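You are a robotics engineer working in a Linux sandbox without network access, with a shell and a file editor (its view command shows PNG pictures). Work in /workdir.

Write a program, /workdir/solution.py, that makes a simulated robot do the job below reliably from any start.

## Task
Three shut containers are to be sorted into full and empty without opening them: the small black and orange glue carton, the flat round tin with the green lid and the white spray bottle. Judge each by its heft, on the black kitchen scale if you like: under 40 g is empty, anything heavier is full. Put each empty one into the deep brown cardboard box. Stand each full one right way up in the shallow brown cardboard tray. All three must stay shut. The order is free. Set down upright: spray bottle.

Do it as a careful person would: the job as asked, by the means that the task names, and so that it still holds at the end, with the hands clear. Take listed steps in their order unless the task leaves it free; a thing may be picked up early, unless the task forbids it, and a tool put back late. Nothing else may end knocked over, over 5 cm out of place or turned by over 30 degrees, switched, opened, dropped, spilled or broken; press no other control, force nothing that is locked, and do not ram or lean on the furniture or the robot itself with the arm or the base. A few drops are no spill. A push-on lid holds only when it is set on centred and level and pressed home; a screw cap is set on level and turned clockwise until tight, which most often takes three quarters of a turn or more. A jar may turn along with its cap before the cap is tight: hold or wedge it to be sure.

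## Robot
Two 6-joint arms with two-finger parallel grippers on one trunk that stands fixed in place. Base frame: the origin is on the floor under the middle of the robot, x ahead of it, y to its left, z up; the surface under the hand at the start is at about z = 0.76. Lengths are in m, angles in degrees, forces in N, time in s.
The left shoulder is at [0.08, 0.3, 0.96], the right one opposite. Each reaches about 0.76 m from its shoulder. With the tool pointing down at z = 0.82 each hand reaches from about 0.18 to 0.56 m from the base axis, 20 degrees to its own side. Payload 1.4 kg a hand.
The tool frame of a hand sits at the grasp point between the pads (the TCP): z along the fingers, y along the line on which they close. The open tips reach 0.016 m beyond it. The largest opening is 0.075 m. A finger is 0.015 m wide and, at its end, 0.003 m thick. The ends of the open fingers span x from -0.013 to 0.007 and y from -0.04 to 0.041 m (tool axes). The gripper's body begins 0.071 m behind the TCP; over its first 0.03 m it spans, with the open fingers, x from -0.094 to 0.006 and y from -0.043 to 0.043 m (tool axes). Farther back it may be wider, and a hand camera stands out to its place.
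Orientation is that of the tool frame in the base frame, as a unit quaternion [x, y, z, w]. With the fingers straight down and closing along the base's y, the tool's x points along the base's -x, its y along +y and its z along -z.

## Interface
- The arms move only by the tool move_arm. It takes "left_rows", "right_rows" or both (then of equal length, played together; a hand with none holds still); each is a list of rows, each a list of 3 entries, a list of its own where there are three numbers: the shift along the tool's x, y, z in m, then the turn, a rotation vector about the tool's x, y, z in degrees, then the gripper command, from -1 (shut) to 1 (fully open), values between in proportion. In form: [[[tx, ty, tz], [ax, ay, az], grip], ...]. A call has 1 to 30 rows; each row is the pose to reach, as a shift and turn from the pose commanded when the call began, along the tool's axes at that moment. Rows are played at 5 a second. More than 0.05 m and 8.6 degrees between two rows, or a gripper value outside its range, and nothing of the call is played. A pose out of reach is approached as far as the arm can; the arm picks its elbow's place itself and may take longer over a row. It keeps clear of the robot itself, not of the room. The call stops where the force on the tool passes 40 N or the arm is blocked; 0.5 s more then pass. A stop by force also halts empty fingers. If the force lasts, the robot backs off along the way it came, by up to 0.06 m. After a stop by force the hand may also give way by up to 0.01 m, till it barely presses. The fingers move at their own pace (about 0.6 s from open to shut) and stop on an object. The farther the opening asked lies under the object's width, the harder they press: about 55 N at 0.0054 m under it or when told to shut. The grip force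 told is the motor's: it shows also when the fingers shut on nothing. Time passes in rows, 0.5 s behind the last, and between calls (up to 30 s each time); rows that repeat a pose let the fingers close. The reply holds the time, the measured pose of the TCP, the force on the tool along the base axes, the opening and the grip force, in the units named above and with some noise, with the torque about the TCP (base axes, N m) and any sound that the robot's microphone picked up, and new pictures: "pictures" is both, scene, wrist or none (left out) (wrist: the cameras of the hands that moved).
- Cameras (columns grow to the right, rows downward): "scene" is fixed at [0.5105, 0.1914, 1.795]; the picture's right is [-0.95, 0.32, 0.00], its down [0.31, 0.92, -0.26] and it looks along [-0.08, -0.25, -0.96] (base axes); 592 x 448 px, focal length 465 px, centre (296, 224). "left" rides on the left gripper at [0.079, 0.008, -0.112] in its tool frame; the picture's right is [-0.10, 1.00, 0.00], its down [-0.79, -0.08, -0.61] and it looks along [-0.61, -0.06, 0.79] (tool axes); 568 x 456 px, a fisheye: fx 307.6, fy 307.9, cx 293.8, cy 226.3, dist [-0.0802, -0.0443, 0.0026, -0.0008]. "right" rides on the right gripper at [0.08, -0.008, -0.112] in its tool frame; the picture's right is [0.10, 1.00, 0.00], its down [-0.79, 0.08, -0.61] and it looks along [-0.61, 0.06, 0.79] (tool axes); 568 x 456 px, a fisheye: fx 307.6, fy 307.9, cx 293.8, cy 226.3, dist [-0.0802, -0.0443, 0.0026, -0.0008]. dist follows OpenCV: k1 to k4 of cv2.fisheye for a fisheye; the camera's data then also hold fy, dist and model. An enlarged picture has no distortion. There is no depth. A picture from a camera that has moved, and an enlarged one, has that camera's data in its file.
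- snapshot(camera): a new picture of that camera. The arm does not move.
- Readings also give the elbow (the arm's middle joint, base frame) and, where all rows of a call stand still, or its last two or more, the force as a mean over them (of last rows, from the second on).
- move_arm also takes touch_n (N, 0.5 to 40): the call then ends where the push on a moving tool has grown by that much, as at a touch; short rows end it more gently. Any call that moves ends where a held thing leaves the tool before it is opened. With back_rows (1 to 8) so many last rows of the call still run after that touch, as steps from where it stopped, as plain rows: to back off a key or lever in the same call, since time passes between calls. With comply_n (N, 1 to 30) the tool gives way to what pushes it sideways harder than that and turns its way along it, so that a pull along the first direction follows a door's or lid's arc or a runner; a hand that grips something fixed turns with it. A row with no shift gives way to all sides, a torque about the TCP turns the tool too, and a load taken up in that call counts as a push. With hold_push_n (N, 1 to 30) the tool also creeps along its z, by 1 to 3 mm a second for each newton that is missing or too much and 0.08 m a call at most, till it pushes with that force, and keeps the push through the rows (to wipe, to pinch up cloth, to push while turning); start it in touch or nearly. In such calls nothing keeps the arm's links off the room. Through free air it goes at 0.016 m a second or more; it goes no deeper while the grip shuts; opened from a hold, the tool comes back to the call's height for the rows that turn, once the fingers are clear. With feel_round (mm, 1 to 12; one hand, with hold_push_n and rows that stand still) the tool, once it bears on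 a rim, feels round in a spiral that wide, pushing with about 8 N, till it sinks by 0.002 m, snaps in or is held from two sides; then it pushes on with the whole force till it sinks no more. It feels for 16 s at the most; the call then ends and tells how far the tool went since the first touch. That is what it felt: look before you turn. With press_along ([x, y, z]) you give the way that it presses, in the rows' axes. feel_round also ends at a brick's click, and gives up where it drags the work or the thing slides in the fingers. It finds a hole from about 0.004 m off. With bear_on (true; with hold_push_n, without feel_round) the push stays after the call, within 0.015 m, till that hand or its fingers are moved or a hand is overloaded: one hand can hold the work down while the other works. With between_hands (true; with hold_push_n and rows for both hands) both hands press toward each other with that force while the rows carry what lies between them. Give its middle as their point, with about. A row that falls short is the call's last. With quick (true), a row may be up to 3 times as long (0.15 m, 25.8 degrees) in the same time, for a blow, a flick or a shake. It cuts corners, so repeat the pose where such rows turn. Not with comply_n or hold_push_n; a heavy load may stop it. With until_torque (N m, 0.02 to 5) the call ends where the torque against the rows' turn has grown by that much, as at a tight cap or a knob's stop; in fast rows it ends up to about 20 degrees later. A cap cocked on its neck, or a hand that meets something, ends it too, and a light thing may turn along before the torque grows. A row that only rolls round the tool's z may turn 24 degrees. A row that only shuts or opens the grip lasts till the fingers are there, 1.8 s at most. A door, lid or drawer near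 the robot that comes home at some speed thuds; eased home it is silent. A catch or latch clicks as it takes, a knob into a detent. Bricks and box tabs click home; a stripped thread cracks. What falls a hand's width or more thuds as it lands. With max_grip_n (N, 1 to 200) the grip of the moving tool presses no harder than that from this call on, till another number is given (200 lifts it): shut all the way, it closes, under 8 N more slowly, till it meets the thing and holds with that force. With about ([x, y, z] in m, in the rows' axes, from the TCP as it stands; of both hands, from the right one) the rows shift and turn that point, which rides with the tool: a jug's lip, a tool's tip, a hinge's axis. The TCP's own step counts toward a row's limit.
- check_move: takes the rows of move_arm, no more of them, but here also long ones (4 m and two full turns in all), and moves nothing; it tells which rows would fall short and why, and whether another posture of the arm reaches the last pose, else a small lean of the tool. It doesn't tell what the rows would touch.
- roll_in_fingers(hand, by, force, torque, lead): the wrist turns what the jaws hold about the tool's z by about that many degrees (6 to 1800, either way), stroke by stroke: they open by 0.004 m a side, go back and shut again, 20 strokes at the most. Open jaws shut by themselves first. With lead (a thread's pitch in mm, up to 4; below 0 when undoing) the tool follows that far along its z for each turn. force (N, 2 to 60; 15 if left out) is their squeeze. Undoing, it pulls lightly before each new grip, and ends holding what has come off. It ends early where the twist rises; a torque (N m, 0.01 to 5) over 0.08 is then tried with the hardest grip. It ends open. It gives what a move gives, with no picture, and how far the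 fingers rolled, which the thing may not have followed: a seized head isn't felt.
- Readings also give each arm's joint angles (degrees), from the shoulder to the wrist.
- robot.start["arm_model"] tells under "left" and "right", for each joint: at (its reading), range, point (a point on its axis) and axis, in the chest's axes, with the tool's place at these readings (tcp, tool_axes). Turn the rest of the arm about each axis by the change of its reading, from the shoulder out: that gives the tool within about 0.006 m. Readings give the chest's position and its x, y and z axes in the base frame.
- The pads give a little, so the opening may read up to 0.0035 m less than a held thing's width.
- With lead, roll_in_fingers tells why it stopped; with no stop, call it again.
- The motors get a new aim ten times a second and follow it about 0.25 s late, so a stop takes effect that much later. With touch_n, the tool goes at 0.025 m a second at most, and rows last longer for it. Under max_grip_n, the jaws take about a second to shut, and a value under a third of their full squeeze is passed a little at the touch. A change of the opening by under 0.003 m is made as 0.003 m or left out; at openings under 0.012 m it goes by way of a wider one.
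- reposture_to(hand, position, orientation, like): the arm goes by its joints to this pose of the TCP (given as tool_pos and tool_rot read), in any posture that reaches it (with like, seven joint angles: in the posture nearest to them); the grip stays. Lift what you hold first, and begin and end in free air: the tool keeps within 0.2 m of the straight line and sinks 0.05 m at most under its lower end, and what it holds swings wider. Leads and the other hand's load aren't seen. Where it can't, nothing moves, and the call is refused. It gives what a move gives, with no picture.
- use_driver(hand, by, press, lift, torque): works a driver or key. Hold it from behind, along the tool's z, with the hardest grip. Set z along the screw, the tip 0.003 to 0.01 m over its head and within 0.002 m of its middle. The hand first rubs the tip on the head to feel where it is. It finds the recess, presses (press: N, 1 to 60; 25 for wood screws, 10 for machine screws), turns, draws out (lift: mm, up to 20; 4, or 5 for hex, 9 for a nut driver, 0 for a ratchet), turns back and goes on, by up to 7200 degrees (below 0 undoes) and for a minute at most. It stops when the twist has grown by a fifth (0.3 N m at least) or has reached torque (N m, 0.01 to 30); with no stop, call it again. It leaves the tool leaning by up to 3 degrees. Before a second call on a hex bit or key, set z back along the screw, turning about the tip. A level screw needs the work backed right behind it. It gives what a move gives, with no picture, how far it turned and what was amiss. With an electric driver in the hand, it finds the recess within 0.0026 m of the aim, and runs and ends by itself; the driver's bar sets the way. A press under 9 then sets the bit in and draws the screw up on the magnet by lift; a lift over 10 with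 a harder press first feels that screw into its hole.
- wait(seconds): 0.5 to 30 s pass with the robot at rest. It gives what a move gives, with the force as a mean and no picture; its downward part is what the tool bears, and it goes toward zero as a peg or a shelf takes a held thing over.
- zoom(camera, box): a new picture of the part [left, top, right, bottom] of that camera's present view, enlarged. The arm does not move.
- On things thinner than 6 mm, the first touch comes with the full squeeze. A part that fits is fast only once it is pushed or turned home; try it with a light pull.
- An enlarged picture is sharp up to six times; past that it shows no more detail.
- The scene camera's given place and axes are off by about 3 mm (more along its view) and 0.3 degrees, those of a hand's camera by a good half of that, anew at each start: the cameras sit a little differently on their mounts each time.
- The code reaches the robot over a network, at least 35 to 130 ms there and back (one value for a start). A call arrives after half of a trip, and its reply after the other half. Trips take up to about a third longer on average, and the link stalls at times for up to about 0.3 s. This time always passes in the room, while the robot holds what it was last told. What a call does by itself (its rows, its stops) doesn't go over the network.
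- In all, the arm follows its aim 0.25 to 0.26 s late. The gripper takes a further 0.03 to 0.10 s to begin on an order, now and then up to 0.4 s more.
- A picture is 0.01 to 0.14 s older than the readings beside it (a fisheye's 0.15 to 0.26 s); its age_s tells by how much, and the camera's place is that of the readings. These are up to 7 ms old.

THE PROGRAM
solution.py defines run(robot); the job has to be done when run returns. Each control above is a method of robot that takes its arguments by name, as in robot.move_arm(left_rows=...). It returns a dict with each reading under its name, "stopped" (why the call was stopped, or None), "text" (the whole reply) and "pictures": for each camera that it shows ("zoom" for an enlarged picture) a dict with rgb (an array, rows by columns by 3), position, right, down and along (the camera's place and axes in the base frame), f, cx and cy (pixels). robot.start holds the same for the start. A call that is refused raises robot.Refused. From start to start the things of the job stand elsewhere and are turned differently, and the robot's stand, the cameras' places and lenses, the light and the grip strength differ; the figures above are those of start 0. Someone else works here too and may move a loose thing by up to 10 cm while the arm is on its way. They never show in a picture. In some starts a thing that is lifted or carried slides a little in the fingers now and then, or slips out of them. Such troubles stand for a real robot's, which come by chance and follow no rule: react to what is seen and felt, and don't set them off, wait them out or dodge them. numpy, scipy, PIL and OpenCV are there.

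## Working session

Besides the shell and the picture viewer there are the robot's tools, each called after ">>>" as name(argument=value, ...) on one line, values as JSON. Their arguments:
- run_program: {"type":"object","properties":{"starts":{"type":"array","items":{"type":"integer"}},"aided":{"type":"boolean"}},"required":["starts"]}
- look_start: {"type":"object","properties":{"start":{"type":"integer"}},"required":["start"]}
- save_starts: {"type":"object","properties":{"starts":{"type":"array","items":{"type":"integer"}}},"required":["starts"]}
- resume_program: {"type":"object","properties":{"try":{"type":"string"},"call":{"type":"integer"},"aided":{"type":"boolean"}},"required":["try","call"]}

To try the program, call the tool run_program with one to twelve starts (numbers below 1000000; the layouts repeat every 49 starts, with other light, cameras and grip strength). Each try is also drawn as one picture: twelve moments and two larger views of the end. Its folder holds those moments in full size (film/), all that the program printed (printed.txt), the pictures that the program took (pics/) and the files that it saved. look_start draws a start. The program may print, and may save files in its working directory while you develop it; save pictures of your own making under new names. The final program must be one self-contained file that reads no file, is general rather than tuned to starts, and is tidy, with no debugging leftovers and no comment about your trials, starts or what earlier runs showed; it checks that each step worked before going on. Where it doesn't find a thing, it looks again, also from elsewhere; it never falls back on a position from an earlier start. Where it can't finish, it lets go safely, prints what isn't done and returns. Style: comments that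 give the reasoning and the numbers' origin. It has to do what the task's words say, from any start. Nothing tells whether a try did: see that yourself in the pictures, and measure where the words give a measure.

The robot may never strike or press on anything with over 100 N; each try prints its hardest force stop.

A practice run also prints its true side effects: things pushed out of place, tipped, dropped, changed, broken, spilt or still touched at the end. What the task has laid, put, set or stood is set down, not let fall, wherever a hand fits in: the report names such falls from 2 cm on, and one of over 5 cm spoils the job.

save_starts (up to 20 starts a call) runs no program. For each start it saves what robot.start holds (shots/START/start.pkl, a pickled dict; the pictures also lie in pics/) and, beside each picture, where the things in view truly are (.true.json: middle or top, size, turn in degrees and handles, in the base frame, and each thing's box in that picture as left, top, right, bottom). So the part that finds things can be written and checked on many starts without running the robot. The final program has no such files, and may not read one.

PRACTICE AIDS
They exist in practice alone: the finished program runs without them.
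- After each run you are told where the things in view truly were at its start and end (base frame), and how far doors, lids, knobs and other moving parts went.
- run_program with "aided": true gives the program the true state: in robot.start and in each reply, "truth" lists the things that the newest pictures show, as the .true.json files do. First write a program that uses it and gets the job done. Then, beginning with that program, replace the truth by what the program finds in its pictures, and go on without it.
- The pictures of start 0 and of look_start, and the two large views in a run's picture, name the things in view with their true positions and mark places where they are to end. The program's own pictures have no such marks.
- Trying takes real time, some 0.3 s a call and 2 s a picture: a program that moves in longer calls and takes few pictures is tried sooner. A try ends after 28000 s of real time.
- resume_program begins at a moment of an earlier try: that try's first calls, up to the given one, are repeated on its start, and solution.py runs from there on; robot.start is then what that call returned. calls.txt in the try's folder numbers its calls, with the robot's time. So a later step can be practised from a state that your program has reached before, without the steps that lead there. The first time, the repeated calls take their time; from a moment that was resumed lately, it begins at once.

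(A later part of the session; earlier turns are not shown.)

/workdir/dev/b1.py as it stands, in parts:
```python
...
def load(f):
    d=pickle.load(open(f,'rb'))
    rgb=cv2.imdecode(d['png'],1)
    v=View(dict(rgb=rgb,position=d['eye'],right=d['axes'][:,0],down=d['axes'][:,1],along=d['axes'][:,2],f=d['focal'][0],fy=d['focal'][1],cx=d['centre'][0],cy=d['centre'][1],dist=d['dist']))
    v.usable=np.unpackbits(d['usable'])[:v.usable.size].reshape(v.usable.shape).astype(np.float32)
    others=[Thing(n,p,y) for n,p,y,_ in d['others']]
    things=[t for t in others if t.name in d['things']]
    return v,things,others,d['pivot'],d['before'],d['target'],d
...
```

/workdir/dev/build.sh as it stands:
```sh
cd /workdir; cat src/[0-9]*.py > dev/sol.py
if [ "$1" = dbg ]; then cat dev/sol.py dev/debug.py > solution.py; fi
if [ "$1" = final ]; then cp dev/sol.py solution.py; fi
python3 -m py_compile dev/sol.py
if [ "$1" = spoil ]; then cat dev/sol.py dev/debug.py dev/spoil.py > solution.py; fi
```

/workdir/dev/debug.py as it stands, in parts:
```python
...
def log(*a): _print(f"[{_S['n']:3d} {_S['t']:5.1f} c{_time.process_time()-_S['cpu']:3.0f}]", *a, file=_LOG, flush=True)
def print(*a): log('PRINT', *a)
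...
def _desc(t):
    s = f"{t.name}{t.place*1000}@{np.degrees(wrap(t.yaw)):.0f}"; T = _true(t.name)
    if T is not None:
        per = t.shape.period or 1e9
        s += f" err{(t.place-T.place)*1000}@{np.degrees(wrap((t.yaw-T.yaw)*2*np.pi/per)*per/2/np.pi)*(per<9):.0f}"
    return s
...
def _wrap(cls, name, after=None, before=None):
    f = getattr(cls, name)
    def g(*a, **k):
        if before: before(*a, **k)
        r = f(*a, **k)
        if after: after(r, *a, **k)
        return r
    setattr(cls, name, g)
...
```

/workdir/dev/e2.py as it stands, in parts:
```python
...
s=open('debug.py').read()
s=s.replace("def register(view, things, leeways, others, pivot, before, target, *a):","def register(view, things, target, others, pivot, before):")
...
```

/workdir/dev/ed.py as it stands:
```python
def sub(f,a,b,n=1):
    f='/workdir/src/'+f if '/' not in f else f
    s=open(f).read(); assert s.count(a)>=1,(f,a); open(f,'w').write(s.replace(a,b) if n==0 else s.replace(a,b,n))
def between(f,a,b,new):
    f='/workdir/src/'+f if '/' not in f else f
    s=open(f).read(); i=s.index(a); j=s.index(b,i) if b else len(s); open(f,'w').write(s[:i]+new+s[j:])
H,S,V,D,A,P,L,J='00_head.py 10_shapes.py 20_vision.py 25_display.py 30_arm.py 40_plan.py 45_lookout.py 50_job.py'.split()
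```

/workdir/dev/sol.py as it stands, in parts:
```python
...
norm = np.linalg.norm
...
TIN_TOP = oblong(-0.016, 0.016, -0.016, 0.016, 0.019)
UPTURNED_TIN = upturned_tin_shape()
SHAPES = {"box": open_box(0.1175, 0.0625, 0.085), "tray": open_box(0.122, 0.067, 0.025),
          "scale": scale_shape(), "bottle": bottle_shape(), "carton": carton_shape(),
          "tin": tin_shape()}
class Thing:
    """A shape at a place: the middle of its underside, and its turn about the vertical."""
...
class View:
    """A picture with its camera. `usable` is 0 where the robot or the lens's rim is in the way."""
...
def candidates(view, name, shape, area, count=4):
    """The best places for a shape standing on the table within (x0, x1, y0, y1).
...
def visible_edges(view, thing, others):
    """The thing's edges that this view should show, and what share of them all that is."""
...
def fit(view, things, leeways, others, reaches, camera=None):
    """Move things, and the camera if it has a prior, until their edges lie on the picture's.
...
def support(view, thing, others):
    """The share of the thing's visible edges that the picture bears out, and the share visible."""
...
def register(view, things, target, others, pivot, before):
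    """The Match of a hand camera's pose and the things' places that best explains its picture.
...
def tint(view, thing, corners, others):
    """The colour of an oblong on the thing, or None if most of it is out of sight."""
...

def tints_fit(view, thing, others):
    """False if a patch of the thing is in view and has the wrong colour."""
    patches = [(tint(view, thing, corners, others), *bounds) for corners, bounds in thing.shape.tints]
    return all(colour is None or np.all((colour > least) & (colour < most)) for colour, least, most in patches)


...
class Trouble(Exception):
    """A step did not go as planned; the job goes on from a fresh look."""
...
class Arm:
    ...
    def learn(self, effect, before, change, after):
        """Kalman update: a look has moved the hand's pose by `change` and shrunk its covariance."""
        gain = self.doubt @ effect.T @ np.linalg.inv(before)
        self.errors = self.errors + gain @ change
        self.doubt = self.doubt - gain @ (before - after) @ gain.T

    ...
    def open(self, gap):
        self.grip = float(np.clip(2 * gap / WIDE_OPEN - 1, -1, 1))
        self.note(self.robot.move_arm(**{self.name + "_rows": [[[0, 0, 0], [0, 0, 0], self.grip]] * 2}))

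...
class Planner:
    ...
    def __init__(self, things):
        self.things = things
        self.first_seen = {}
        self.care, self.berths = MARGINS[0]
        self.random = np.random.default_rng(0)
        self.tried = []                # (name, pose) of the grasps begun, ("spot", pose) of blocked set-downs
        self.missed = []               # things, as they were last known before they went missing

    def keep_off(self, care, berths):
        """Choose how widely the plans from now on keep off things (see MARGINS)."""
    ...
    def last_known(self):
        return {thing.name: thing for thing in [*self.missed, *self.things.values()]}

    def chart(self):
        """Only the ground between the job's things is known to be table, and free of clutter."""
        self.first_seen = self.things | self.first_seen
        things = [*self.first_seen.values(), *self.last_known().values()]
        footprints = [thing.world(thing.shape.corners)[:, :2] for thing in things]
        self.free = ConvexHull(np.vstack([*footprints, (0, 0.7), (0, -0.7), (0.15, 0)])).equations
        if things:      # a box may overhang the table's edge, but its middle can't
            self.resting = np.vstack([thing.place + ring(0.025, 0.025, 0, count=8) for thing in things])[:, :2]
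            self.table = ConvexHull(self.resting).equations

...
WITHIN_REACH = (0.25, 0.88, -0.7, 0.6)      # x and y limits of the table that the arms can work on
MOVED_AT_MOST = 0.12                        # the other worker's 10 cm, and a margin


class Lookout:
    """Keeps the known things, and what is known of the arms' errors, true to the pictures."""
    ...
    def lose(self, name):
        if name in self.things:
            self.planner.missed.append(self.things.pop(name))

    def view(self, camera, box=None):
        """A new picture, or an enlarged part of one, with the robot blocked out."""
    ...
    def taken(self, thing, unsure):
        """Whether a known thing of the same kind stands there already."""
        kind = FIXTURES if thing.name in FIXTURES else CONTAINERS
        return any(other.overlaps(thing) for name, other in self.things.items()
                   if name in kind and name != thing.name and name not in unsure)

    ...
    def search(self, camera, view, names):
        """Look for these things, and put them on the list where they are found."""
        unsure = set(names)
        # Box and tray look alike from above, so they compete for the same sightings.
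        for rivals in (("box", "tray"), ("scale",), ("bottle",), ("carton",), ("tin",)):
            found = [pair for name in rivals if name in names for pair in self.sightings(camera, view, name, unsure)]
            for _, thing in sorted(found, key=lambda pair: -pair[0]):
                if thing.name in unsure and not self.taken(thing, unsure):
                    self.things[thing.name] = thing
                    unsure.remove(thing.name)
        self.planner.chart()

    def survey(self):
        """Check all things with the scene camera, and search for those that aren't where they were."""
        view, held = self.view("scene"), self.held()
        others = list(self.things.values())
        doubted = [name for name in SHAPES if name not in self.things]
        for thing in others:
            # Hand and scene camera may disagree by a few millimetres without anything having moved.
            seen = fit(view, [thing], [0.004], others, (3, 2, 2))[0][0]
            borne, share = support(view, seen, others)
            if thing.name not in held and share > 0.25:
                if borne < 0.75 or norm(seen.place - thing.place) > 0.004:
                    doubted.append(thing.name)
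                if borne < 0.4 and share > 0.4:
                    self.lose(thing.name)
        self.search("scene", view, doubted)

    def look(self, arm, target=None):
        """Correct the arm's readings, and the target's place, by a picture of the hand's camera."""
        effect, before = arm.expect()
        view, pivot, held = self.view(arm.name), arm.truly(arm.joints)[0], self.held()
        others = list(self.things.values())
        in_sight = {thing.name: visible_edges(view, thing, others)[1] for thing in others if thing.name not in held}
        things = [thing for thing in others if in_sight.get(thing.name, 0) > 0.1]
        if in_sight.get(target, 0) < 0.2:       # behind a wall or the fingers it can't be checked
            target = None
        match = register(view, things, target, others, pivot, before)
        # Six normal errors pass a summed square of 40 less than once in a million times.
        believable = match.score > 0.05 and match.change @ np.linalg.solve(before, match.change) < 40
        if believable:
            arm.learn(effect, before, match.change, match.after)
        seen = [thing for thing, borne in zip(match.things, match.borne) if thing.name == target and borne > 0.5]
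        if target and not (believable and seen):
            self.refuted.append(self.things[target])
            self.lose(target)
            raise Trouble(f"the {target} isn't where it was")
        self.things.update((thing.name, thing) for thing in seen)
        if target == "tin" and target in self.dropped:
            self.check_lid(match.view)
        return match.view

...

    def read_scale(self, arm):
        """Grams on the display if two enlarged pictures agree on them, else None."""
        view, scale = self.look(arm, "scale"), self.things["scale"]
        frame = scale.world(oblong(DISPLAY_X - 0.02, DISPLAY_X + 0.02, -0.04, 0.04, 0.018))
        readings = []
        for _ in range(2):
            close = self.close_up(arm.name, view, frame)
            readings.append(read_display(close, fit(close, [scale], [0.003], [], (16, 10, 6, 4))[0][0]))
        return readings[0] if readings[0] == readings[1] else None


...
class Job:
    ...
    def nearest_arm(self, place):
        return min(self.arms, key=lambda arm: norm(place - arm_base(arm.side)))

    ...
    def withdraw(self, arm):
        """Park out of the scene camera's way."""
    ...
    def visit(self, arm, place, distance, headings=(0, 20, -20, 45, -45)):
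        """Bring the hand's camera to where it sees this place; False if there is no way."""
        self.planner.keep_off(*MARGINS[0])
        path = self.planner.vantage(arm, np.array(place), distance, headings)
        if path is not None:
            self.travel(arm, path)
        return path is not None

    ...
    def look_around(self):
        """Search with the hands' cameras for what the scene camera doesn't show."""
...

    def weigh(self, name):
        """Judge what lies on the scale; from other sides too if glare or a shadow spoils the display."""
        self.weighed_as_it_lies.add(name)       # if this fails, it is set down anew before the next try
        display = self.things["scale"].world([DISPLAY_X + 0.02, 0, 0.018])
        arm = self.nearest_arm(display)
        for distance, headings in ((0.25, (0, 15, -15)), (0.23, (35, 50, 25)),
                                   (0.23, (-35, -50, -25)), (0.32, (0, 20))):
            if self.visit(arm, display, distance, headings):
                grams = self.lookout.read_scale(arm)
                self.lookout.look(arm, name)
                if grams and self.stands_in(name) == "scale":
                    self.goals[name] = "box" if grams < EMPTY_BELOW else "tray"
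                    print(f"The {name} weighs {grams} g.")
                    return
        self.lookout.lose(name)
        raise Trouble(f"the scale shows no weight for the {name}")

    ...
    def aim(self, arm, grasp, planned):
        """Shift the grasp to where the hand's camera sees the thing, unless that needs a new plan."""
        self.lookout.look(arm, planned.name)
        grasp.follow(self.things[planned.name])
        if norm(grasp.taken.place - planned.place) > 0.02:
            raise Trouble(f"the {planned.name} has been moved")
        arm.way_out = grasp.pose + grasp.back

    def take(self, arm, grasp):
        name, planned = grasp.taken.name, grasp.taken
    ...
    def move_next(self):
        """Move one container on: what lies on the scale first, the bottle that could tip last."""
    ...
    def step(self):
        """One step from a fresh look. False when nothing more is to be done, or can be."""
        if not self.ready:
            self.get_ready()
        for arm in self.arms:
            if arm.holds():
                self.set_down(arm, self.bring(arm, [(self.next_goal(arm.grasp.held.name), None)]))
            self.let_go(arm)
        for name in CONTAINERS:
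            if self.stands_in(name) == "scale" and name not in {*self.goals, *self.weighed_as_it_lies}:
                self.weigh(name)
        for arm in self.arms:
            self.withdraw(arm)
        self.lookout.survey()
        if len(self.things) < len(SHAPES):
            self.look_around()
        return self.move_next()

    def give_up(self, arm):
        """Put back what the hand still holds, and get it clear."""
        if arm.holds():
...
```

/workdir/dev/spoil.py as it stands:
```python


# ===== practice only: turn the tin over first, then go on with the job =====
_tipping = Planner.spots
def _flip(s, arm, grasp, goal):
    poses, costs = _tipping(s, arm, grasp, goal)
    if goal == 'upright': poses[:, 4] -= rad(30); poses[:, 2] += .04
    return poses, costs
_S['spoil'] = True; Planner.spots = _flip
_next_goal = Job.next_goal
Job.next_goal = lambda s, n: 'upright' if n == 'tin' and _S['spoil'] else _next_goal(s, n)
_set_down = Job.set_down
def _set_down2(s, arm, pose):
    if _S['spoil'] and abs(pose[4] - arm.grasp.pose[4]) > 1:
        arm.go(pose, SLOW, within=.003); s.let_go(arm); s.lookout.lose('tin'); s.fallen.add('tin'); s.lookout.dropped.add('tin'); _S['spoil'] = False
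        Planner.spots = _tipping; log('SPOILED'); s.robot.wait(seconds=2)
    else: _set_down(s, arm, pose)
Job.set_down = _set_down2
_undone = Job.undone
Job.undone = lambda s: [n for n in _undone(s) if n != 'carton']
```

```bash
cd /workdir/dev; cat b1.py | head -30; cat > e10.py <<'EOF'
from ed import *
sub(P,'''        self.missed = []               # things, as they were last known before they went missing
''','''        self.missed = []               # things, as they were last known before they went missing
        self.unconfirmed = set()       # names of things that may yet prove to be mere likenesses
''')
sub(P,'''        self.first_seen = self.things | self.first_seen
        things = [*self.first_seen.values(), *self.last_known().values()]
''','''        sure = {name: thing for name, thing in self.things.items() if name not in self.unconfirmed}
        self.first_seen = sure | self.first_seen
        things = [*self.first_seen.values(), *({thing.name: thing for thing in self.missed} | sure).values()]
''')
sub(L,'''MOVED_AT_MOST = 0.12                        # the other worker's 10 cm, and a margin
''','''MOVED_AT_MOST = 0.12                        # the other worker's 10 cm, and a margin
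EASILY_MISTAKEN = ("carton", "tin")         # some 13 pixels wide from above: clutter can look like them
''')
sub(L,'''        if name in self.things:
            self.planner.missed.append(self.things.pop(name))
''','''        thing = self.things.pop(name, None)
        if thing and name not in self.planner.unconfirmed:
            self.planner.missed.append(thing)
        self.planner.unconfirmed.discard(name)

    def refute(self, name):
        self.refuted.append(self.things[name])
        self.lose(name)
        raise Trouble(f"the {name} isn't where it seemed to be")
''')
sub(L,'''                    self.things[thing.name] = thing
                    unsure.remove(thing.name)
''','''                    last = self.planner.last_known().get(thing.name)
                    if thing.name in EASILY_MISTAKEN and (last is None or norm(last.place - thing.place) > 0.02):
                        self.planner.unconfirmed.add(thing.name)
                    self.things[thing.name] = thing
                    unsure.remove(thing.name)
''')
sub(L,'''        if believable:
            arm.learn(effect, before, match.change, match.after)
''','''        if believable:
            arm.learn(effect, before, match.change, match.after)
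            self.planner.unconfirmed -= {
                thing.name for thing, borne in zip(match.things, match.borne)
                if borne > 0.6 and in_sight[thing.name] > 0.5 and tints_fit(match.view, thing, others)}
            self.planner.chart()
''')
sub(L,'''            self.refuted.append(self.things[target])
            self.lose(target)
            raise Trouble(f"the {target} isn't where it was")
''','''            self.refute(target)
''')
sub(J,'''    def weigh(self, name):
''','''    def confirm(self, name):
        """See with a hand's camera, from another side if need be, that a sighting is the thing itself."""
        place = self.things[name].place
        nearest = self.nearest_arm(place)
        for arm in sorted(self.arms, key=lambda arm: arm is not nearest):
            for headings in ((0, 20, -20), (45, 30), (-45, -30)):
                if name in self.planner.unconfirmed and self.visit(arm, place, 0.32, headings):
                    self.lookout.look(arm, name)
            self.withdraw(arm)
        if name in self.planner.unconfirmed:
            self.lookout.refute(name)

    def weigh(self, name):
''')
sub(J,'''            self.look_around()
        return self.move_next()
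''','''            self.look_around()
        while self.planner.unconfirmed:
            self.confirm(min(self.planner.unconfirmed))
        return self.move_next()
''')
EOF
python3 e10.py; cd ..; sh dev/build.sh dbg; grep -n "def load" -A14 dev/b1.py >/dev/null; ls runs/036_start128/*.pkl | head -12 | tr '\n' ' '; cat runs/036_start128/pics/011_scene.json | head -c 600
```

```text
import sys, pickle, glob, time
from sol import *
np.set_printoptions(precision=1,suppress=True,linewidth=200)
def load(f):
    d=pickle.load(open(f,'rb'))
    rgb=cv2.imdecode(d['png'],1)
    v=View(dict(rgb=rgb,position=d['eye'],right=d['axes'][:,0],down=d['axes'][:,1],along=d['axes'][:,2],f=d['focal'][0],fy=d['focal'][1],cx=d['centre'][0],cy=d['centre'][1],dist=d['dist']))
    v.usable=np.unpackbits(d['usable'])[:v.usable.size].reshape(v.usable.shape).astype(np.float32)
    others=[Thing(n,p,y) for n,p,y,_ in d['others']]
    things=[t for t in others if t.name in d['things']]
    return v,things,others,d['pivot'],d['before'],d['target'],d
def draw(view,things,f):
    im = cv2.resize(np.ascontiguousarray(view.rgb[..., ::-1]), None, fx=1.5, fy=1.5, interpolation=cv2.INTER_CUBIC)
    for t in things:
        for u in view.project(visible_edges(view, t, things)[0][:, 0]): cv2.circle(im, (int(u[0] * 1.5), int(u[1] * 1.5)), 1, (255, 0, 255), -1)
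    cv2.imwrite(f,im)
def score_of(view,fitted,others,target):
    return sum((b-.3)*s*(1+(t.name==target)) for t in fitted for b,s in [support(view,t,others)])
def heavy(v,things,others,pivot,before,target,n=30):
    rng=np.random.default_rng(0); best=None
    starts=[np.zeros(6)]+list(rng.multivariate_normal(np.zeros(6),before*2.0,n))
    for k,c in enumerate(starts):
        tr=copy.copy(v); tr.shift(c,pivot)
        le=[0.008 if t.name==target else 0.002 for t in things]
        fitted,ch,after=fit(tr,things,le,others,(20,14,10,6,4,3,2) if k%2==0 else (10,6,4,3,2),(pivot+c[3:],before,c))
        s=score_of(tr,fitted,others,target)-0.005*ch@np.linalg.solve(before,ch)
        if best is None or s>best[0]: best=(s,tr,fitted,ch)
    return best
def rel(view,fitted,target,pivot,change):
    # where the target lies as seen from the tool
runs/036_start128/L024.pkl runs/036_start128/L026.pkl runs/036_start128/L028.pkl runs/036_start128/L032.pkl runs/036_start128/L034.pkl runs/036_start128/L036.pkl runs/036_start128/L042.pkl runs/036_start128/L045.pkl runs/036_start128/L053.pkl runs/036_start128/L060.pkl runs/036_start128/L062.pkl runs/036_start128/L065.pkl cat: runs/036_start128/pics/011_scene.json: No such file or directory
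```

```bash
cd /workdir/dev; cat > e11.py <<'EOF'
from ed import *
sub(L,'''                        self.planner.unconfirmed.add(thing.name)
''','''                        self.lose(thing.name)
                        self.planner.unconfirmed.add(thing.name)
''')
EOF
python3 e11.py; cd ..; sh dev/build.sh dbg; cd dev; ls ../runs/036_start128/pics | head -12 | tr '\n' ' '; cat ../runs/036_start128/pics/010_scene.json 2>/dev/null | head -c 500
cat > c2.py <<'EOF'
import sys,json,re,os
from b1 import *
from PIL import Image
def pic(f):
    d=json.load(open(f[:-4]+'.json')); d['rgb']=np.array(Image.open(f).convert('RGB')); return d
for d in sorted(glob.glob('../runs/03[4568]_*'))[int(sys.argv[1])::2]:
    Ls=sorted(glob.glob(d+'/L*.pkl'))[:6]
    sc=View(pic(sorted(glob.glob(d+'/pics/*_scene.png'))[1]))
    O=load(Ls[0])[2]; known={t.name:t for t in O}; false=[]
    for name in ('carton','tin'):
        rest=[t for t in O if t.name!=name]
        for score,t in candidates(sc,name,SHAPES[name],WITHIN_REACH,8):
            t=fit(sc,[t],[.01],rest,(3,2,2))[0][0]; b,sh=support(sc,t,rest)
            if score>.45 and b>.55 and sh>.25 and tints_fit(sc,t,rest) and norm(t.place-known[name].place)>.05: false.append(t)
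    out={n:[] for n in ('carton','tin')}; fo=[[] for _ in false]
    for f in Ls:
        v,things,others,pivot,before,target,_=load(f)
        m=register(v,things,target,others,pivot,before)
        for t,b in zip(m.things,m.borne):
            if t.name in out and visible_edges(v,t,others)[1]>.5: out[t.name].append('%.2f%s'%(b,'' if tints_fit(m.view,t,others) else 'T'))
        for k,t in enumerate(false):
            if visible_edges(m.view,t,others)[1]>.5:
                u=fit(m.view,[t],[.008],others,(10,6,4,3,2))[0][0]
                fo[k].append('%.2f%s'%(support(m.view,u,others)[0],'' if tints_fit(m.view,u,others) else 'T'))
    print(d[-8:],'c',*out['carton'],'| t',*out['tin'],*['| FALSE %s %s'%(t.name[0],' '.join(r)) for t,r in zip(false,fo)],flush=True)
EOF
export OMP_NUM_THREADS=1 OPENBLAS_NUM_THREADS=1; python3 c2.py 0 > /tmp/c20.txt 2>&1 & python3 c2.py 1 > /tmp/c21.txt 2>&1; wait; cat /tmp/c20.txt /tmp/c21.txt
```

```text
000_left.json 000_left.png 000_right.json 000_right.png 000_scene.json 000_scene.png 010_scene.json 010_scene.png 011_zoom.json 011_zoom.png 012_zoom.json 012_zoom.png {"position": [0.3307, 0.2909, 1.8221], "right": [-0.9795, -0.2016, 0.0], "down": [-0.1931, 0.9383, -0.2869], "along": [0.0578, -0.2811, -0.9579], "f": 416.5, "cx": 296.0, "cy": 224.0, "age_s": 0.044}start100 c 0.81 0.90T 0.69 0.80 0.98 | t 0.78 0.65 0.81 | FALSE c 0.40T | FALSE t 0.47 0.47 0.50T 0.51
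start102 c 0.92 0.67 0.81 0.63 0.72 | t 0.83 0.88 0.88 0.76 | FALSE c  | FALSE t 0.40 0.48 0.26 0.44
start104 c 0.74 0.74 0.89 0.84 | t 0.77 0.76 0.93 0.79 | FALSE c  | FALSE c 
start106 c 0.82 1.00 0.82 | t 0.71 0.98 0.94 1.00
start108 c 0.70 0.94 0.96 0.88 1.00 | t 0.78 0.62 0.93 | FALSE c 
_start98 c 0.92 0.71 0.80 0.82 0.89T | t 0.66 0.56 0.86
start110 c 0.76 0.90 0.87 0.65 0.91 | t 0.82 0.71 0.62 | FALSE t 0.82 0.80 0.52 | FALSE t 
start112 c 0.79 0.81 0.72 0.86 | t 0.70 0.69 0.63 0.71 | FALSE t  | FALSE t 
start114 c 0.71 0.83 0.83 0.90 0.99 | t 0.85 0.76 1.00 | FALSE c 0.29T 0.21T 0.29T 0.24T 0.27T | FALSE t  | FALSE t 0.48 0.50 0.14 0.26
start116 c 0.62 0.79 0.93 0.89 | t 0.78 0.82 0.92 | FALSE c 0.42T 0.33T 0.29 | FALSE t  | FALSE t 0.68T 0.58T 0.62T
start118 c 0.87 0.92 0.85 0.91 0.98 | t 0.66 0.97 0.91 0.81 | FALSE t  | FALSE t 0.15T 0.33T 0.17T 0.18T 0.21T 0.16T
_start98 c 0.90 0.71 0.85 0.93 0.90T | t 0.79 0.64 0.86
start120 c 0.89 0.88 0.83 0.76 | t 0.78 0.77 0.84 0.78
start122 c 0.75 0.90 0.81 0.78 0.85 | t 0.90 0.63 0.72 | FALSE c 0.10 0.16 0.09
start124 c 0.82 0.95 0.97 0.92 0.82 0.97 | t 0.81 0.60 0.89 | FALSE c 0.42T
start126 c 0.77 0.81 0.99 0.80 1.00 | t 0.73 0.85 0.83
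start128 c 0.82 0.84 0.82 0.72 0.86 | t 0.77 0.82 0.74 | FALSE c 0.46T 0.33T | FALSE c 0.44T 0.31T | FALSE t 0.43T 0.40T | FALSE t 0.35T
start130 c 0.83 0.96 0.99 0.93 0.77 0.96 | t 0.92 0.83 0.86 0.47 0.79 | FALSE c  | FALSE t 
start133 c 0.46 | t 0.72 0.87 | FALSE c 0.13 0.09 0.21T 0.18T | FALSE c 0.67T 0.81 0.53T 0.83 0.89
start101 c 0.79 0.77 0.88 0.79 0.89 | t 0.83 0.85 0.86 | FALSE c 
start103 c 0.84 0.92 0.91 0.95 0.99 | t 0.88 0.57 0.80 | FALSE c 0.23 0.14 0.29T | FALSE t 0.24 0.55 0.39 | FALSE t 0.37T 0.39T 0.53T
start105 c 0.74 0.74 0.85 0.82 0.97 | t 0.84 1.00 0.64 0.71 0.78 | FALSE c 0.08T 0.20T 0.25T | FALSE t 0.65 | FALSE t 0.86T
Traceback (most recent call last):
  File "/workdir/dev/c2.py", line 14, in <module>
    if score>.45 and b>.55 and sh>.25 and tints_fit(sc,t,rest) and norm(t.place-known[name].place)>.05: false.append(t)
                                                                                ~~~~~^^^^^^
KeyError: 'tin'
```

```bash
cd /workdir/dev; cat > c3.py <<'EOF'
import sys,json,re,os
from b1 import *
from PIL import Image
def pic(f):
    d=json.load(open(f[:-4]+'.json')); d['rgb']=np.array(Image.open(f).convert('RGB')); return d
for d in sorted(glob.glob('../runs/03[4568]_*'))[int(sys.argv[1])::2]:
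    Ls=sorted(glob.glob(d+'/L*.pkl'))[:6]
    sc=View(pic(sorted(glob.glob(d+'/pics/*_scene.png'))[1]))
    O=load(Ls[0])[2]; known={t.name:t for t in O}; false=[]
    rest=[t for t in O if t.name!='tin']
    if 'tin' not in known: print(d,'no tin'); continue
    for score,t in candidates(sc,'tin',SHAPES['tin'],WITHIN_REACH,6):
        t=fit(sc,[t],[.01],rest,(3,2,2))[0][0]; b,sh=support(sc,t,rest)
        if score>.45 and b>.55 and sh>.25 and tints_fit(sc,t,rest) and norm(t.place-known['tin'].place)>.05: false.append(t)
    out=[]; fo=[[] for _ in false]
    for f in Ls:
        v,things,others,pivot,before,target,_=load(f)
        m=register(v,things,target,others,pivot,before)
        def desc(t,b):
            c=tint(m.view,t,TIN_TOP,others)
            return '%.2f(%s)'%(b,'-' if c is None else '%.2f,%.2f'%(c[1],c[1]-c[2]))
        for t,b in zip(m.things,m.borne):
            if t.name=='tin' and visible_edges(v,t,others)[1]>.5: out.append(desc(t,b))
        for k,t in enumerate(false):
            if visible_edges(m.view,t,others)[1]>.5:
                u=fit(m.view,[t],[.008],others,(10,6,4,3,2))[0][0]; b=support(m.view,u,others)[0]
                if b>.55: fo[k].append(desc(u,b))
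    print(d[-3:],*out[:4],*['| FALSE %s %s'%((t.place[:2]*100).round().astype(int).tolist(),' '.join(r)) for t,r in zip(false,fo) if r],flush=True)
EOF
export OMP_NUM_THREADS=1 OPENBLAS_NUM_THREADS=1; python3 c3.py 0 > /tmp/c20.txt 2>&1 & python3 c3.py 1 > /tmp/c21.txt 2>&1; wait; cat /tmp/c20.txt /tmp/c21.txt; grep -m3 "tin" ../runs/034_start107/log.txt | cut -c1-200
```

```text
100 0.78(-0.48,-0.90) 0.65(-0.35,-0.59) 0.81(-0.48,-0.83)
102 0.83(-0.44,-0.83) 0.88(-0.49,-0.89) 0.88(-0.32,-0.52) 0.76(-0.45,-0.75)
104 0.77(-0.55,-0.89) 0.76(-0.38,-0.73) 0.93(-0.16,-0.23) 0.79(-0.32,-0.51)
106 0.71(-0.46,-0.86) 0.98(-0.45,-0.84) 0.94(-0.05,-0.15) 1.00(-0.19,-0.41)
108 0.78(-0.55,-0.87) 0.62(-0.42,-0.60) 0.93(-0.57,-0.85)
t98 0.66(-0.41,-0.81) 0.56(-0.24,-0.49) 0.86(-0.40,-0.76)
110 0.82(-0.53,-0.84) 0.71(-0.38,-0.51) 0.62(-0.56,-0.82) | FALSE [67, 13] 0.82(-) 0.80(-)
112 0.70(-0.52,-0.87) 0.69(-0.54,-0.89) 0.63(-0.48,-0.70) 0.71(-0.55,-0.84)
114 0.85(-0.16,-0.25) 0.76(-0.45,-0.70) 1.00(-0.49,-0.79)
116 0.78(-0.37,-0.87) 0.82(-0.15,-0.43) 0.92(-0.43,-0.90)
118 0.66(-0.52,-0.92) 0.97(-0.47,-0.84) 0.91(-0.07,-0.23) 0.81(-0.18,-0.40)
t98 0.79(-0.41,-0.82) 0.64(-0.25,-0.50) 0.86(-0.40,-0.75)
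120 0.78(-) 0.77(-0.48,-0.81) 0.84(-0.35,-0.70) 0.78(-0.49,-0.72)
122 0.90(-0.49,-0.92) 0.63(-0.34,-0.61) 0.72(-0.47,-0.84)
124 0.81(-0.48,-0.85) 0.60(-0.29,-0.52) 0.89(-0.48,-0.85)
126 0.73(-0.50,-0.85) 0.85(-0.34,-0.56) 0.83(-0.55,-0.91)
128 0.77(-0.55,-0.84) 0.82(-0.29,-0.38) 0.74(-0.59,-0.84)
130 0.92(-) 0.83(-0.56,-0.98) 0.86(-0.57,-0.98) 0.47(-0.20,-0.44)
133 0.72(-0.15,-0.28) 0.87(-0.33,-0.59)
101 0.83(-0.47,-0.84) 0.85(-0.25,-0.34) 0.86(-0.57,-0.88)
103 0.88(-0.50,-0.88) 0.57(-0.32,-0.57) 0.80(-0.42,-0.76) | FALSE [63, 5] 0.55(-)
105 0.84(-) 1.00(-0.53,-0.88) 0.64(-0.33,-0.63) 0.71(-) | FALSE [39, -42] 0.65(-0.11,-0.30) | FALSE [39, -47] 0.86(0.15,-0.05)
../runs/034_start107 no tin
109 1.00(-0.44,-0.86) 0.91(-0.34,-0.74) 0.82(-0.35,-0.53)
t99 0.80(-0.51,-0.88) 0.71(-0.26,-0.36) 0.77(-0.54,-0.80)
111 0.93(-0.36,-0.63) 0.91(-0.26,-0.31) 0.96(-0.54,-0.74)
113 0.78(-0.49,-0.87) 0.91(-0.14,-0.19) 0.91(-0.50,-0.79)
115 0.90(-0.51,-0.83) 0.76(-0.25,-0.33) 0.77(-0.55,-0.79)
117 0.89(-0.37,-0.72) 0.86(-0.18,-0.32) 0.79(-0.47,-0.81)
119 0.72(-0.43,-0.82) 1.00(-0.15,-0.29) 0.90(-0.50,-0.83)
t99 0.84(-0.45,-0.81) 0.82(-0.27,-0.36) 0.78(-0.53,-0.79)
121 0.94(-0.48,-0.85) 0.76(-0.21,-0.33) 0.87(-0.50,-0.82) | FALSE [46, -6] 0.79(-)
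123 1.00(-0.37,-0.72) 0.45(-0.19,-0.54) 0.91(0.00,-0.11) 1.00(0.02,-0.02)
125 0.84(-0.45,-0.87) 0.90(-0.25,-0.44) 0.75(-0.47,-0.80)
127 0.79(-0.58,-0.96) 0.70(-0.52,-0.88) 0.65(-0.58,-0.95) 0.62(-0.42,-0.73)
129 0.87(-0.52,-0.92) 0.67(-0.31,-0.55) 0.93(-0.46,-0.83)
131 0.85(-0.45,-0.83) 0.63(-0.26,-0.50) 0.79(-0.42,-0.77)
134 0.77(-0.53,-0.95) 0.97(-0.09,-0.31) 0.89(-0.40,-0.82)
[ 12  13.2 c  1]    sightings scene box [(1.96, [574.0, -142.0]), (1.66, [548.0, -140.0])]
[ 15  13.2 c  2]    sightings scene tray [(1.74, [595.0, -155.0]), (1.7, [569.0, -154.0])]
[ 16  13.2 c  4]    sightings scene scale [(1.71, [530.0, -429.0])]
```

```bash
cd /workdir/dev; cat > e12.py <<'EOF'
from ed import *
between(V,'def tints_fit(view, thing, others):',None,'''def tints_fit(view, thing, others, if_hidden=True):
    """Whether all patches of the thing have the right colour; `if_hidden` holds for those not in view."""
    patches = [(tint(view, thing, corners, others), *bounds) for corners, bounds in thing.shape.tints]
    return all(if_hidden if colour is None else np.all((colour > least) & (colour < most))
               for colour, least, most in patches)


''')
sub(L,'''            self.planner.unconfirmed -= {
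                thing.name for thing, borne in zip(match.things, match.borne)
                if borne > 0.6 and in_sight[thing.name] > 0.5 and tints_fit(match.view, thing, others)}
''','''            # Likenesses fall short of twice the chance support, or show wrong colours or none.
            self.planner.unconfirmed -= {
                thing.name for thing, borne in zip(match.things, match.borne)
                if borne > 0.6 and in_sight[thing.name] > 0.4 and tints_fit(match.view, thing, others, False)}
''')
EOF
python3 e12.py; cd ..; sh dev/build.sh dbg; tail -12 src/20_vision.py; cd dev
cat > c4.py <<'EOF'
import sys,json,re,os
from b1 import *
import sol
def load2(f):
    v,things,others,pivot,before,target,d=load(f)
    up={n for n,_,_,u in d['others'] if u}
    others=[Thing(t.name,t.place,t.yaw,UPTURNED_TIN) if t.name in up else t for t in others]
    return v,[t for t in others if t.name in d['things']],others,pivot,before,target,d
fs=[f for f in sorted(glob.glob('../runs/03[3568]_*/L*.pkl'))][int(sys.argv[1])::2]
for f in fs:
    d=pickle.load(open(f,'rb'))
    if d['target']!='tin': continue
    v,things,others,pivot,before,target,d=load2(f)
    tin=[t for t in things if t.name=='tin'][0]
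    m=max((fit(copy.copy(v),[tin],[.01],others,r)[0][0] for r in ((16,10,6,3),(6,4,3))),key=lambda t:support(v,t,others)[0])
    c=tint(v,m,TIN_TOP,others)
    if c is not None and support(v,m,others)[0]>.55: print(f[8:],int(tin.shape is UPTURNED_TIN),'%.2f %.2f %.2f'%(c[0],c[1],c[1]-c[2]),flush=True)
EOF
export OMP_NUM_THREADS=1 OPENBLAS_NUM_THREADS=1; python3 c4.py 0 > /tmp/c20.txt 2>&1 & python3 c4.py 1 > /tmp/c21.txt 2>&1; wait; cat /tmp/c20.txt /tmp/c21.txt | wc -l;  cat /tmp/c20.txt /tmp/c21.txt | awk '$5>-0.36' | sort
```

```text
    if shown.mean() <= 0.5:
        return None
    return np.median(sample(view.colour, view.project(points[shown])), axis=0)


def tints_fit(view, thing, others, if_hidden=True):
    """Whether all patches of the thing have the right colour; `if_hidden` holds for those not in view."""
    patches = [(tint(view, thing, corners, others), *bounds) for corners, bounds in thing.shape.tints]
    return all(if_hidden if colour is None else np.all((colour > least) & (colour < most))
               for colour, least, most in patches)


345
033_start13/L132.pkl 1 4.63 0.41 -0.06
033_start13/L135.pkl 1 4.60 0.41 -0.05
033_start13/L150.pkl 1 4.76 0.33 -0.02
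033_start13/L157.pkl 1 5.15 0.08 -0.07
033_start13/L160.pkl 1 5.06 0.11 -0.07
033_start13/L179.pkl 1 5.09 0.11 -0.08
033_start13/L183.pkl 1 4.45 0.30 -0.15
033_start13/L197.pkl 1 4.49 0.32 -0.14
033_start13/L203.pkl 1 4.86 0.31 -0.01
033_start13/L207.pkl 1 4.81 0.29 -0.01
033_start17/L091.pkl 1 4.73 0.27 -0.01
033_start17/L094.pkl 1 4.80 0.27 -0.01
033_start17/L166.pkl 0 4.96 -0.19 -0.35
033_start28/L140.pkl 1 5.08 0.13 -0.04
033_start28/L143.pkl 1 4.99 0.15 -0.05
033_start44/L072.pkl 0 4.24 0.24 -0.30
033_start44/L206.pkl 0 4.81 0.38 0.01
033_start44/L226.pkl 0 4.53 0.49 -0.02
033_start44/L234.pkl 1 5.02 0.31 0.04
033_start44/L259.pkl 0 4.91 0.34 0.02
033_start6/L132.pkl 1 5.43 -0.00 -0.10
033_start6/L135.pkl 1 5.29 0.01 -0.10
033_start6/L155.pkl 1 5.42 -0.03 -0.12
033_start6/L158.pkl 1 5.34 0.03 -0.11
033_start7/L146.pkl 1 4.87 0.15 -0.09
033_start7/L150.pkl 1 4.73 0.17 -0.07
033_start7/L166.pkl 1 4.90 0.15 -0.09
033_start7/L169.pkl 1 4.75 0.17 -0.06
033_start7/L183.pkl 1 4.92 0.15 -0.09
033_start7/L186.pkl 1 4.71 0.17 -0.07
035_start98/L192.pkl 0 3.94 0.13 -0.30
035_start98/L236.pkl 0 4.71 -0.17 -0.35
```

```bash
cd /workdir/dev; cat > e13.py <<'EOF'
from ed import *
between(L,'''        if believable:
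            arm.learn(''','    def read_scale(self, arm):','''        if believable:
            arm.learn(effect, before, match.change, match.after)
        borne = dict(zip((thing.name for thing in match.things), match.borne)) if believable else {}
        if target:
            if borne.get(target, 0) <= 0.5:
                self.refute(target)
            self.things[target] = next(thing for thing in match.things if thing.name == target)
        if target == "tin" and target in self.dropped:
            self.check_lid(match.view)
        # A mere likeness falls short of twice the chance support, or doesn't show the right colours.
        self.planner.unconfirmed -= {name for name in borne if borne[name] > 0.6 and in_sight[name] > 0.4
                                     and tints_fit(match.view, self.things[name], others, if_hidden=False)}
        self.planner.chart()
        return match.view

    def check_lid(self, view):
        """Make sure which way up the tin lies."""
        tin = self.things["tin"]
        colour = tint(view, tin, TIN_TOP, list(self.things.values()))
        # Warm light and the mirrored table raise both colour ratios alike, so their difference
        # tells the green lid (under -0.3) from the bare base (over -0.15).
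        if colour is not None:
            shape = UPTURNED_TIN if colour[1] - colour[2] > -0.22 else SHAPES["tin"]
            self.things["tin"] = Thing("tin", tin.place, tin.yaw, shape)

''')
sub(J,'''        if norm(grasp.taken.place - planned.place) > 0.02:
            raise Trouble(f"the {planned.name} has been moved")
''','''        if norm(grasp.taken.place - planned.place) > 0.02:
            raise Trouble(f"the {planned.name} has been moved")
        if grasp.taken.shape is not planned.shape:
            raise Trouble(f"the {planned.name} lies the other way up")
''')
EOF
python3 e13.py; cat spoil.py; cat > blind.py <<'EOF'

# ===== test: the scene camera is blind to the real carton and tin, so likenesses win =====
_sight = Lookout.sightings
def _blind(s, cam, view, name, unsure):
    r = _sight(s, cam, view, name, unsure)
    if cam == 'scene' and name in ('carton', 'tin'):
        r = [(b, t) for b, t in r if b < 1.72]
        log('   BLIND keeps', [(round(float(b), 2), (t.place[:2] * 1000).round().tolist()) for b, t in r])
    return r
Lookout.sightings = _blind
EOF
echo 'if [ "$1" = blind ]; then cat dev/sol.py dev/debug.py dev/blind.py > solution.py; fi' >> build.sh
cat >> debug.py <<'EOF'
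_wrap(Job, 'confirm', None, lambda s, n: log('CONFIRM', _desc(s.things[n])))
EOF
cd ..; sh dev/build.sh blind; python3 -m py_compile solution.py; cat dev/sum.py
```

```text
# ===== practice only: turn the tin over first, then go on with the job =====
_tipping = Planner.spots
def _flip(s, arm, grasp, goal):
    poses, costs = _tipping(s, arm, grasp, goal)
    if goal == 'upright': poses[:, 4] -= rad(30); poses[:, 2] += .04
    return poses, costs
_S['spoil'] = True; Planner.spots = _flip
_next_goal = Job.next_goal
Job.next_goal = lambda s, n: 'upright' if n == 'tin' and _S['spoil'] else _next_goal(s, n)
_set_down = Job.set_down
def _set_down2(s, arm, pose):
    if _S['spoil'] and abs(pose[4] - arm.grasp.pose[4]) > 1:
        arm.go(pose, SLOW, within=.003); s.let_go(arm); s.lookout.lose('tin'); s.fallen.add('tin'); s.lookout.dropped.add('tin'); _S['spoil'] = False
        Planner.spots = _tipping; log('SPOILED'); s.robot.wait(seconds=2)
    else: _set_down(s, arm, pose)
Job.set_down = _set_down2
_undone = Job.undone
Job.undone = lambda s: [n for n in _undone(s) if n != 'carton']
import sys,glob,re,os
for d in sorted(glob.glob('/workdir/runs/*_start*')):
    if int(os.path.basename(d)[:3])>=int(sys.argv[1]) and int(os.path.basename(d)[:3])<=int(sys.argv[2] if len(sys.argv)>2 else 999) and os.path.exists(d+'/log.txt'):
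        L=open(d+'/log.txt').read().split('\n'); out=[]
        for l in L:
            m=re.search(r'\] (TAKE (\w)\w+ (\w)\w+ \[.*? (\S+) *\] gap (\S+) cost (\S+) care (\S+) \S+ skew (\S+)|DELIVER (\w\w)|PRINT (Trying.*|Not done.*)|LOSE (\w+)|LOOKAROUND (.*)|SOUND (.*)|Traceback)',l)
            if not m: continue
            if m[2]: out.append(f"{m[3]}{m[2].upper()}{float(m[4]):.0f}"+(f"/sk{m[8]}" if m[3]=='b' else '')+('!' if m[7]!='1' else ''))
            elif m[9]: out.append('>'+m[9]+('!' if 'care 1' not in l else ''))
            else: out.append('<<'+l[1:4].strip()+' '+m[1][:70].replace('PRINT Trying again: ','')+'>>')
        print(os.path.basename(d),' '.join(out).replace(' >','>'),L[-2][:17])
```

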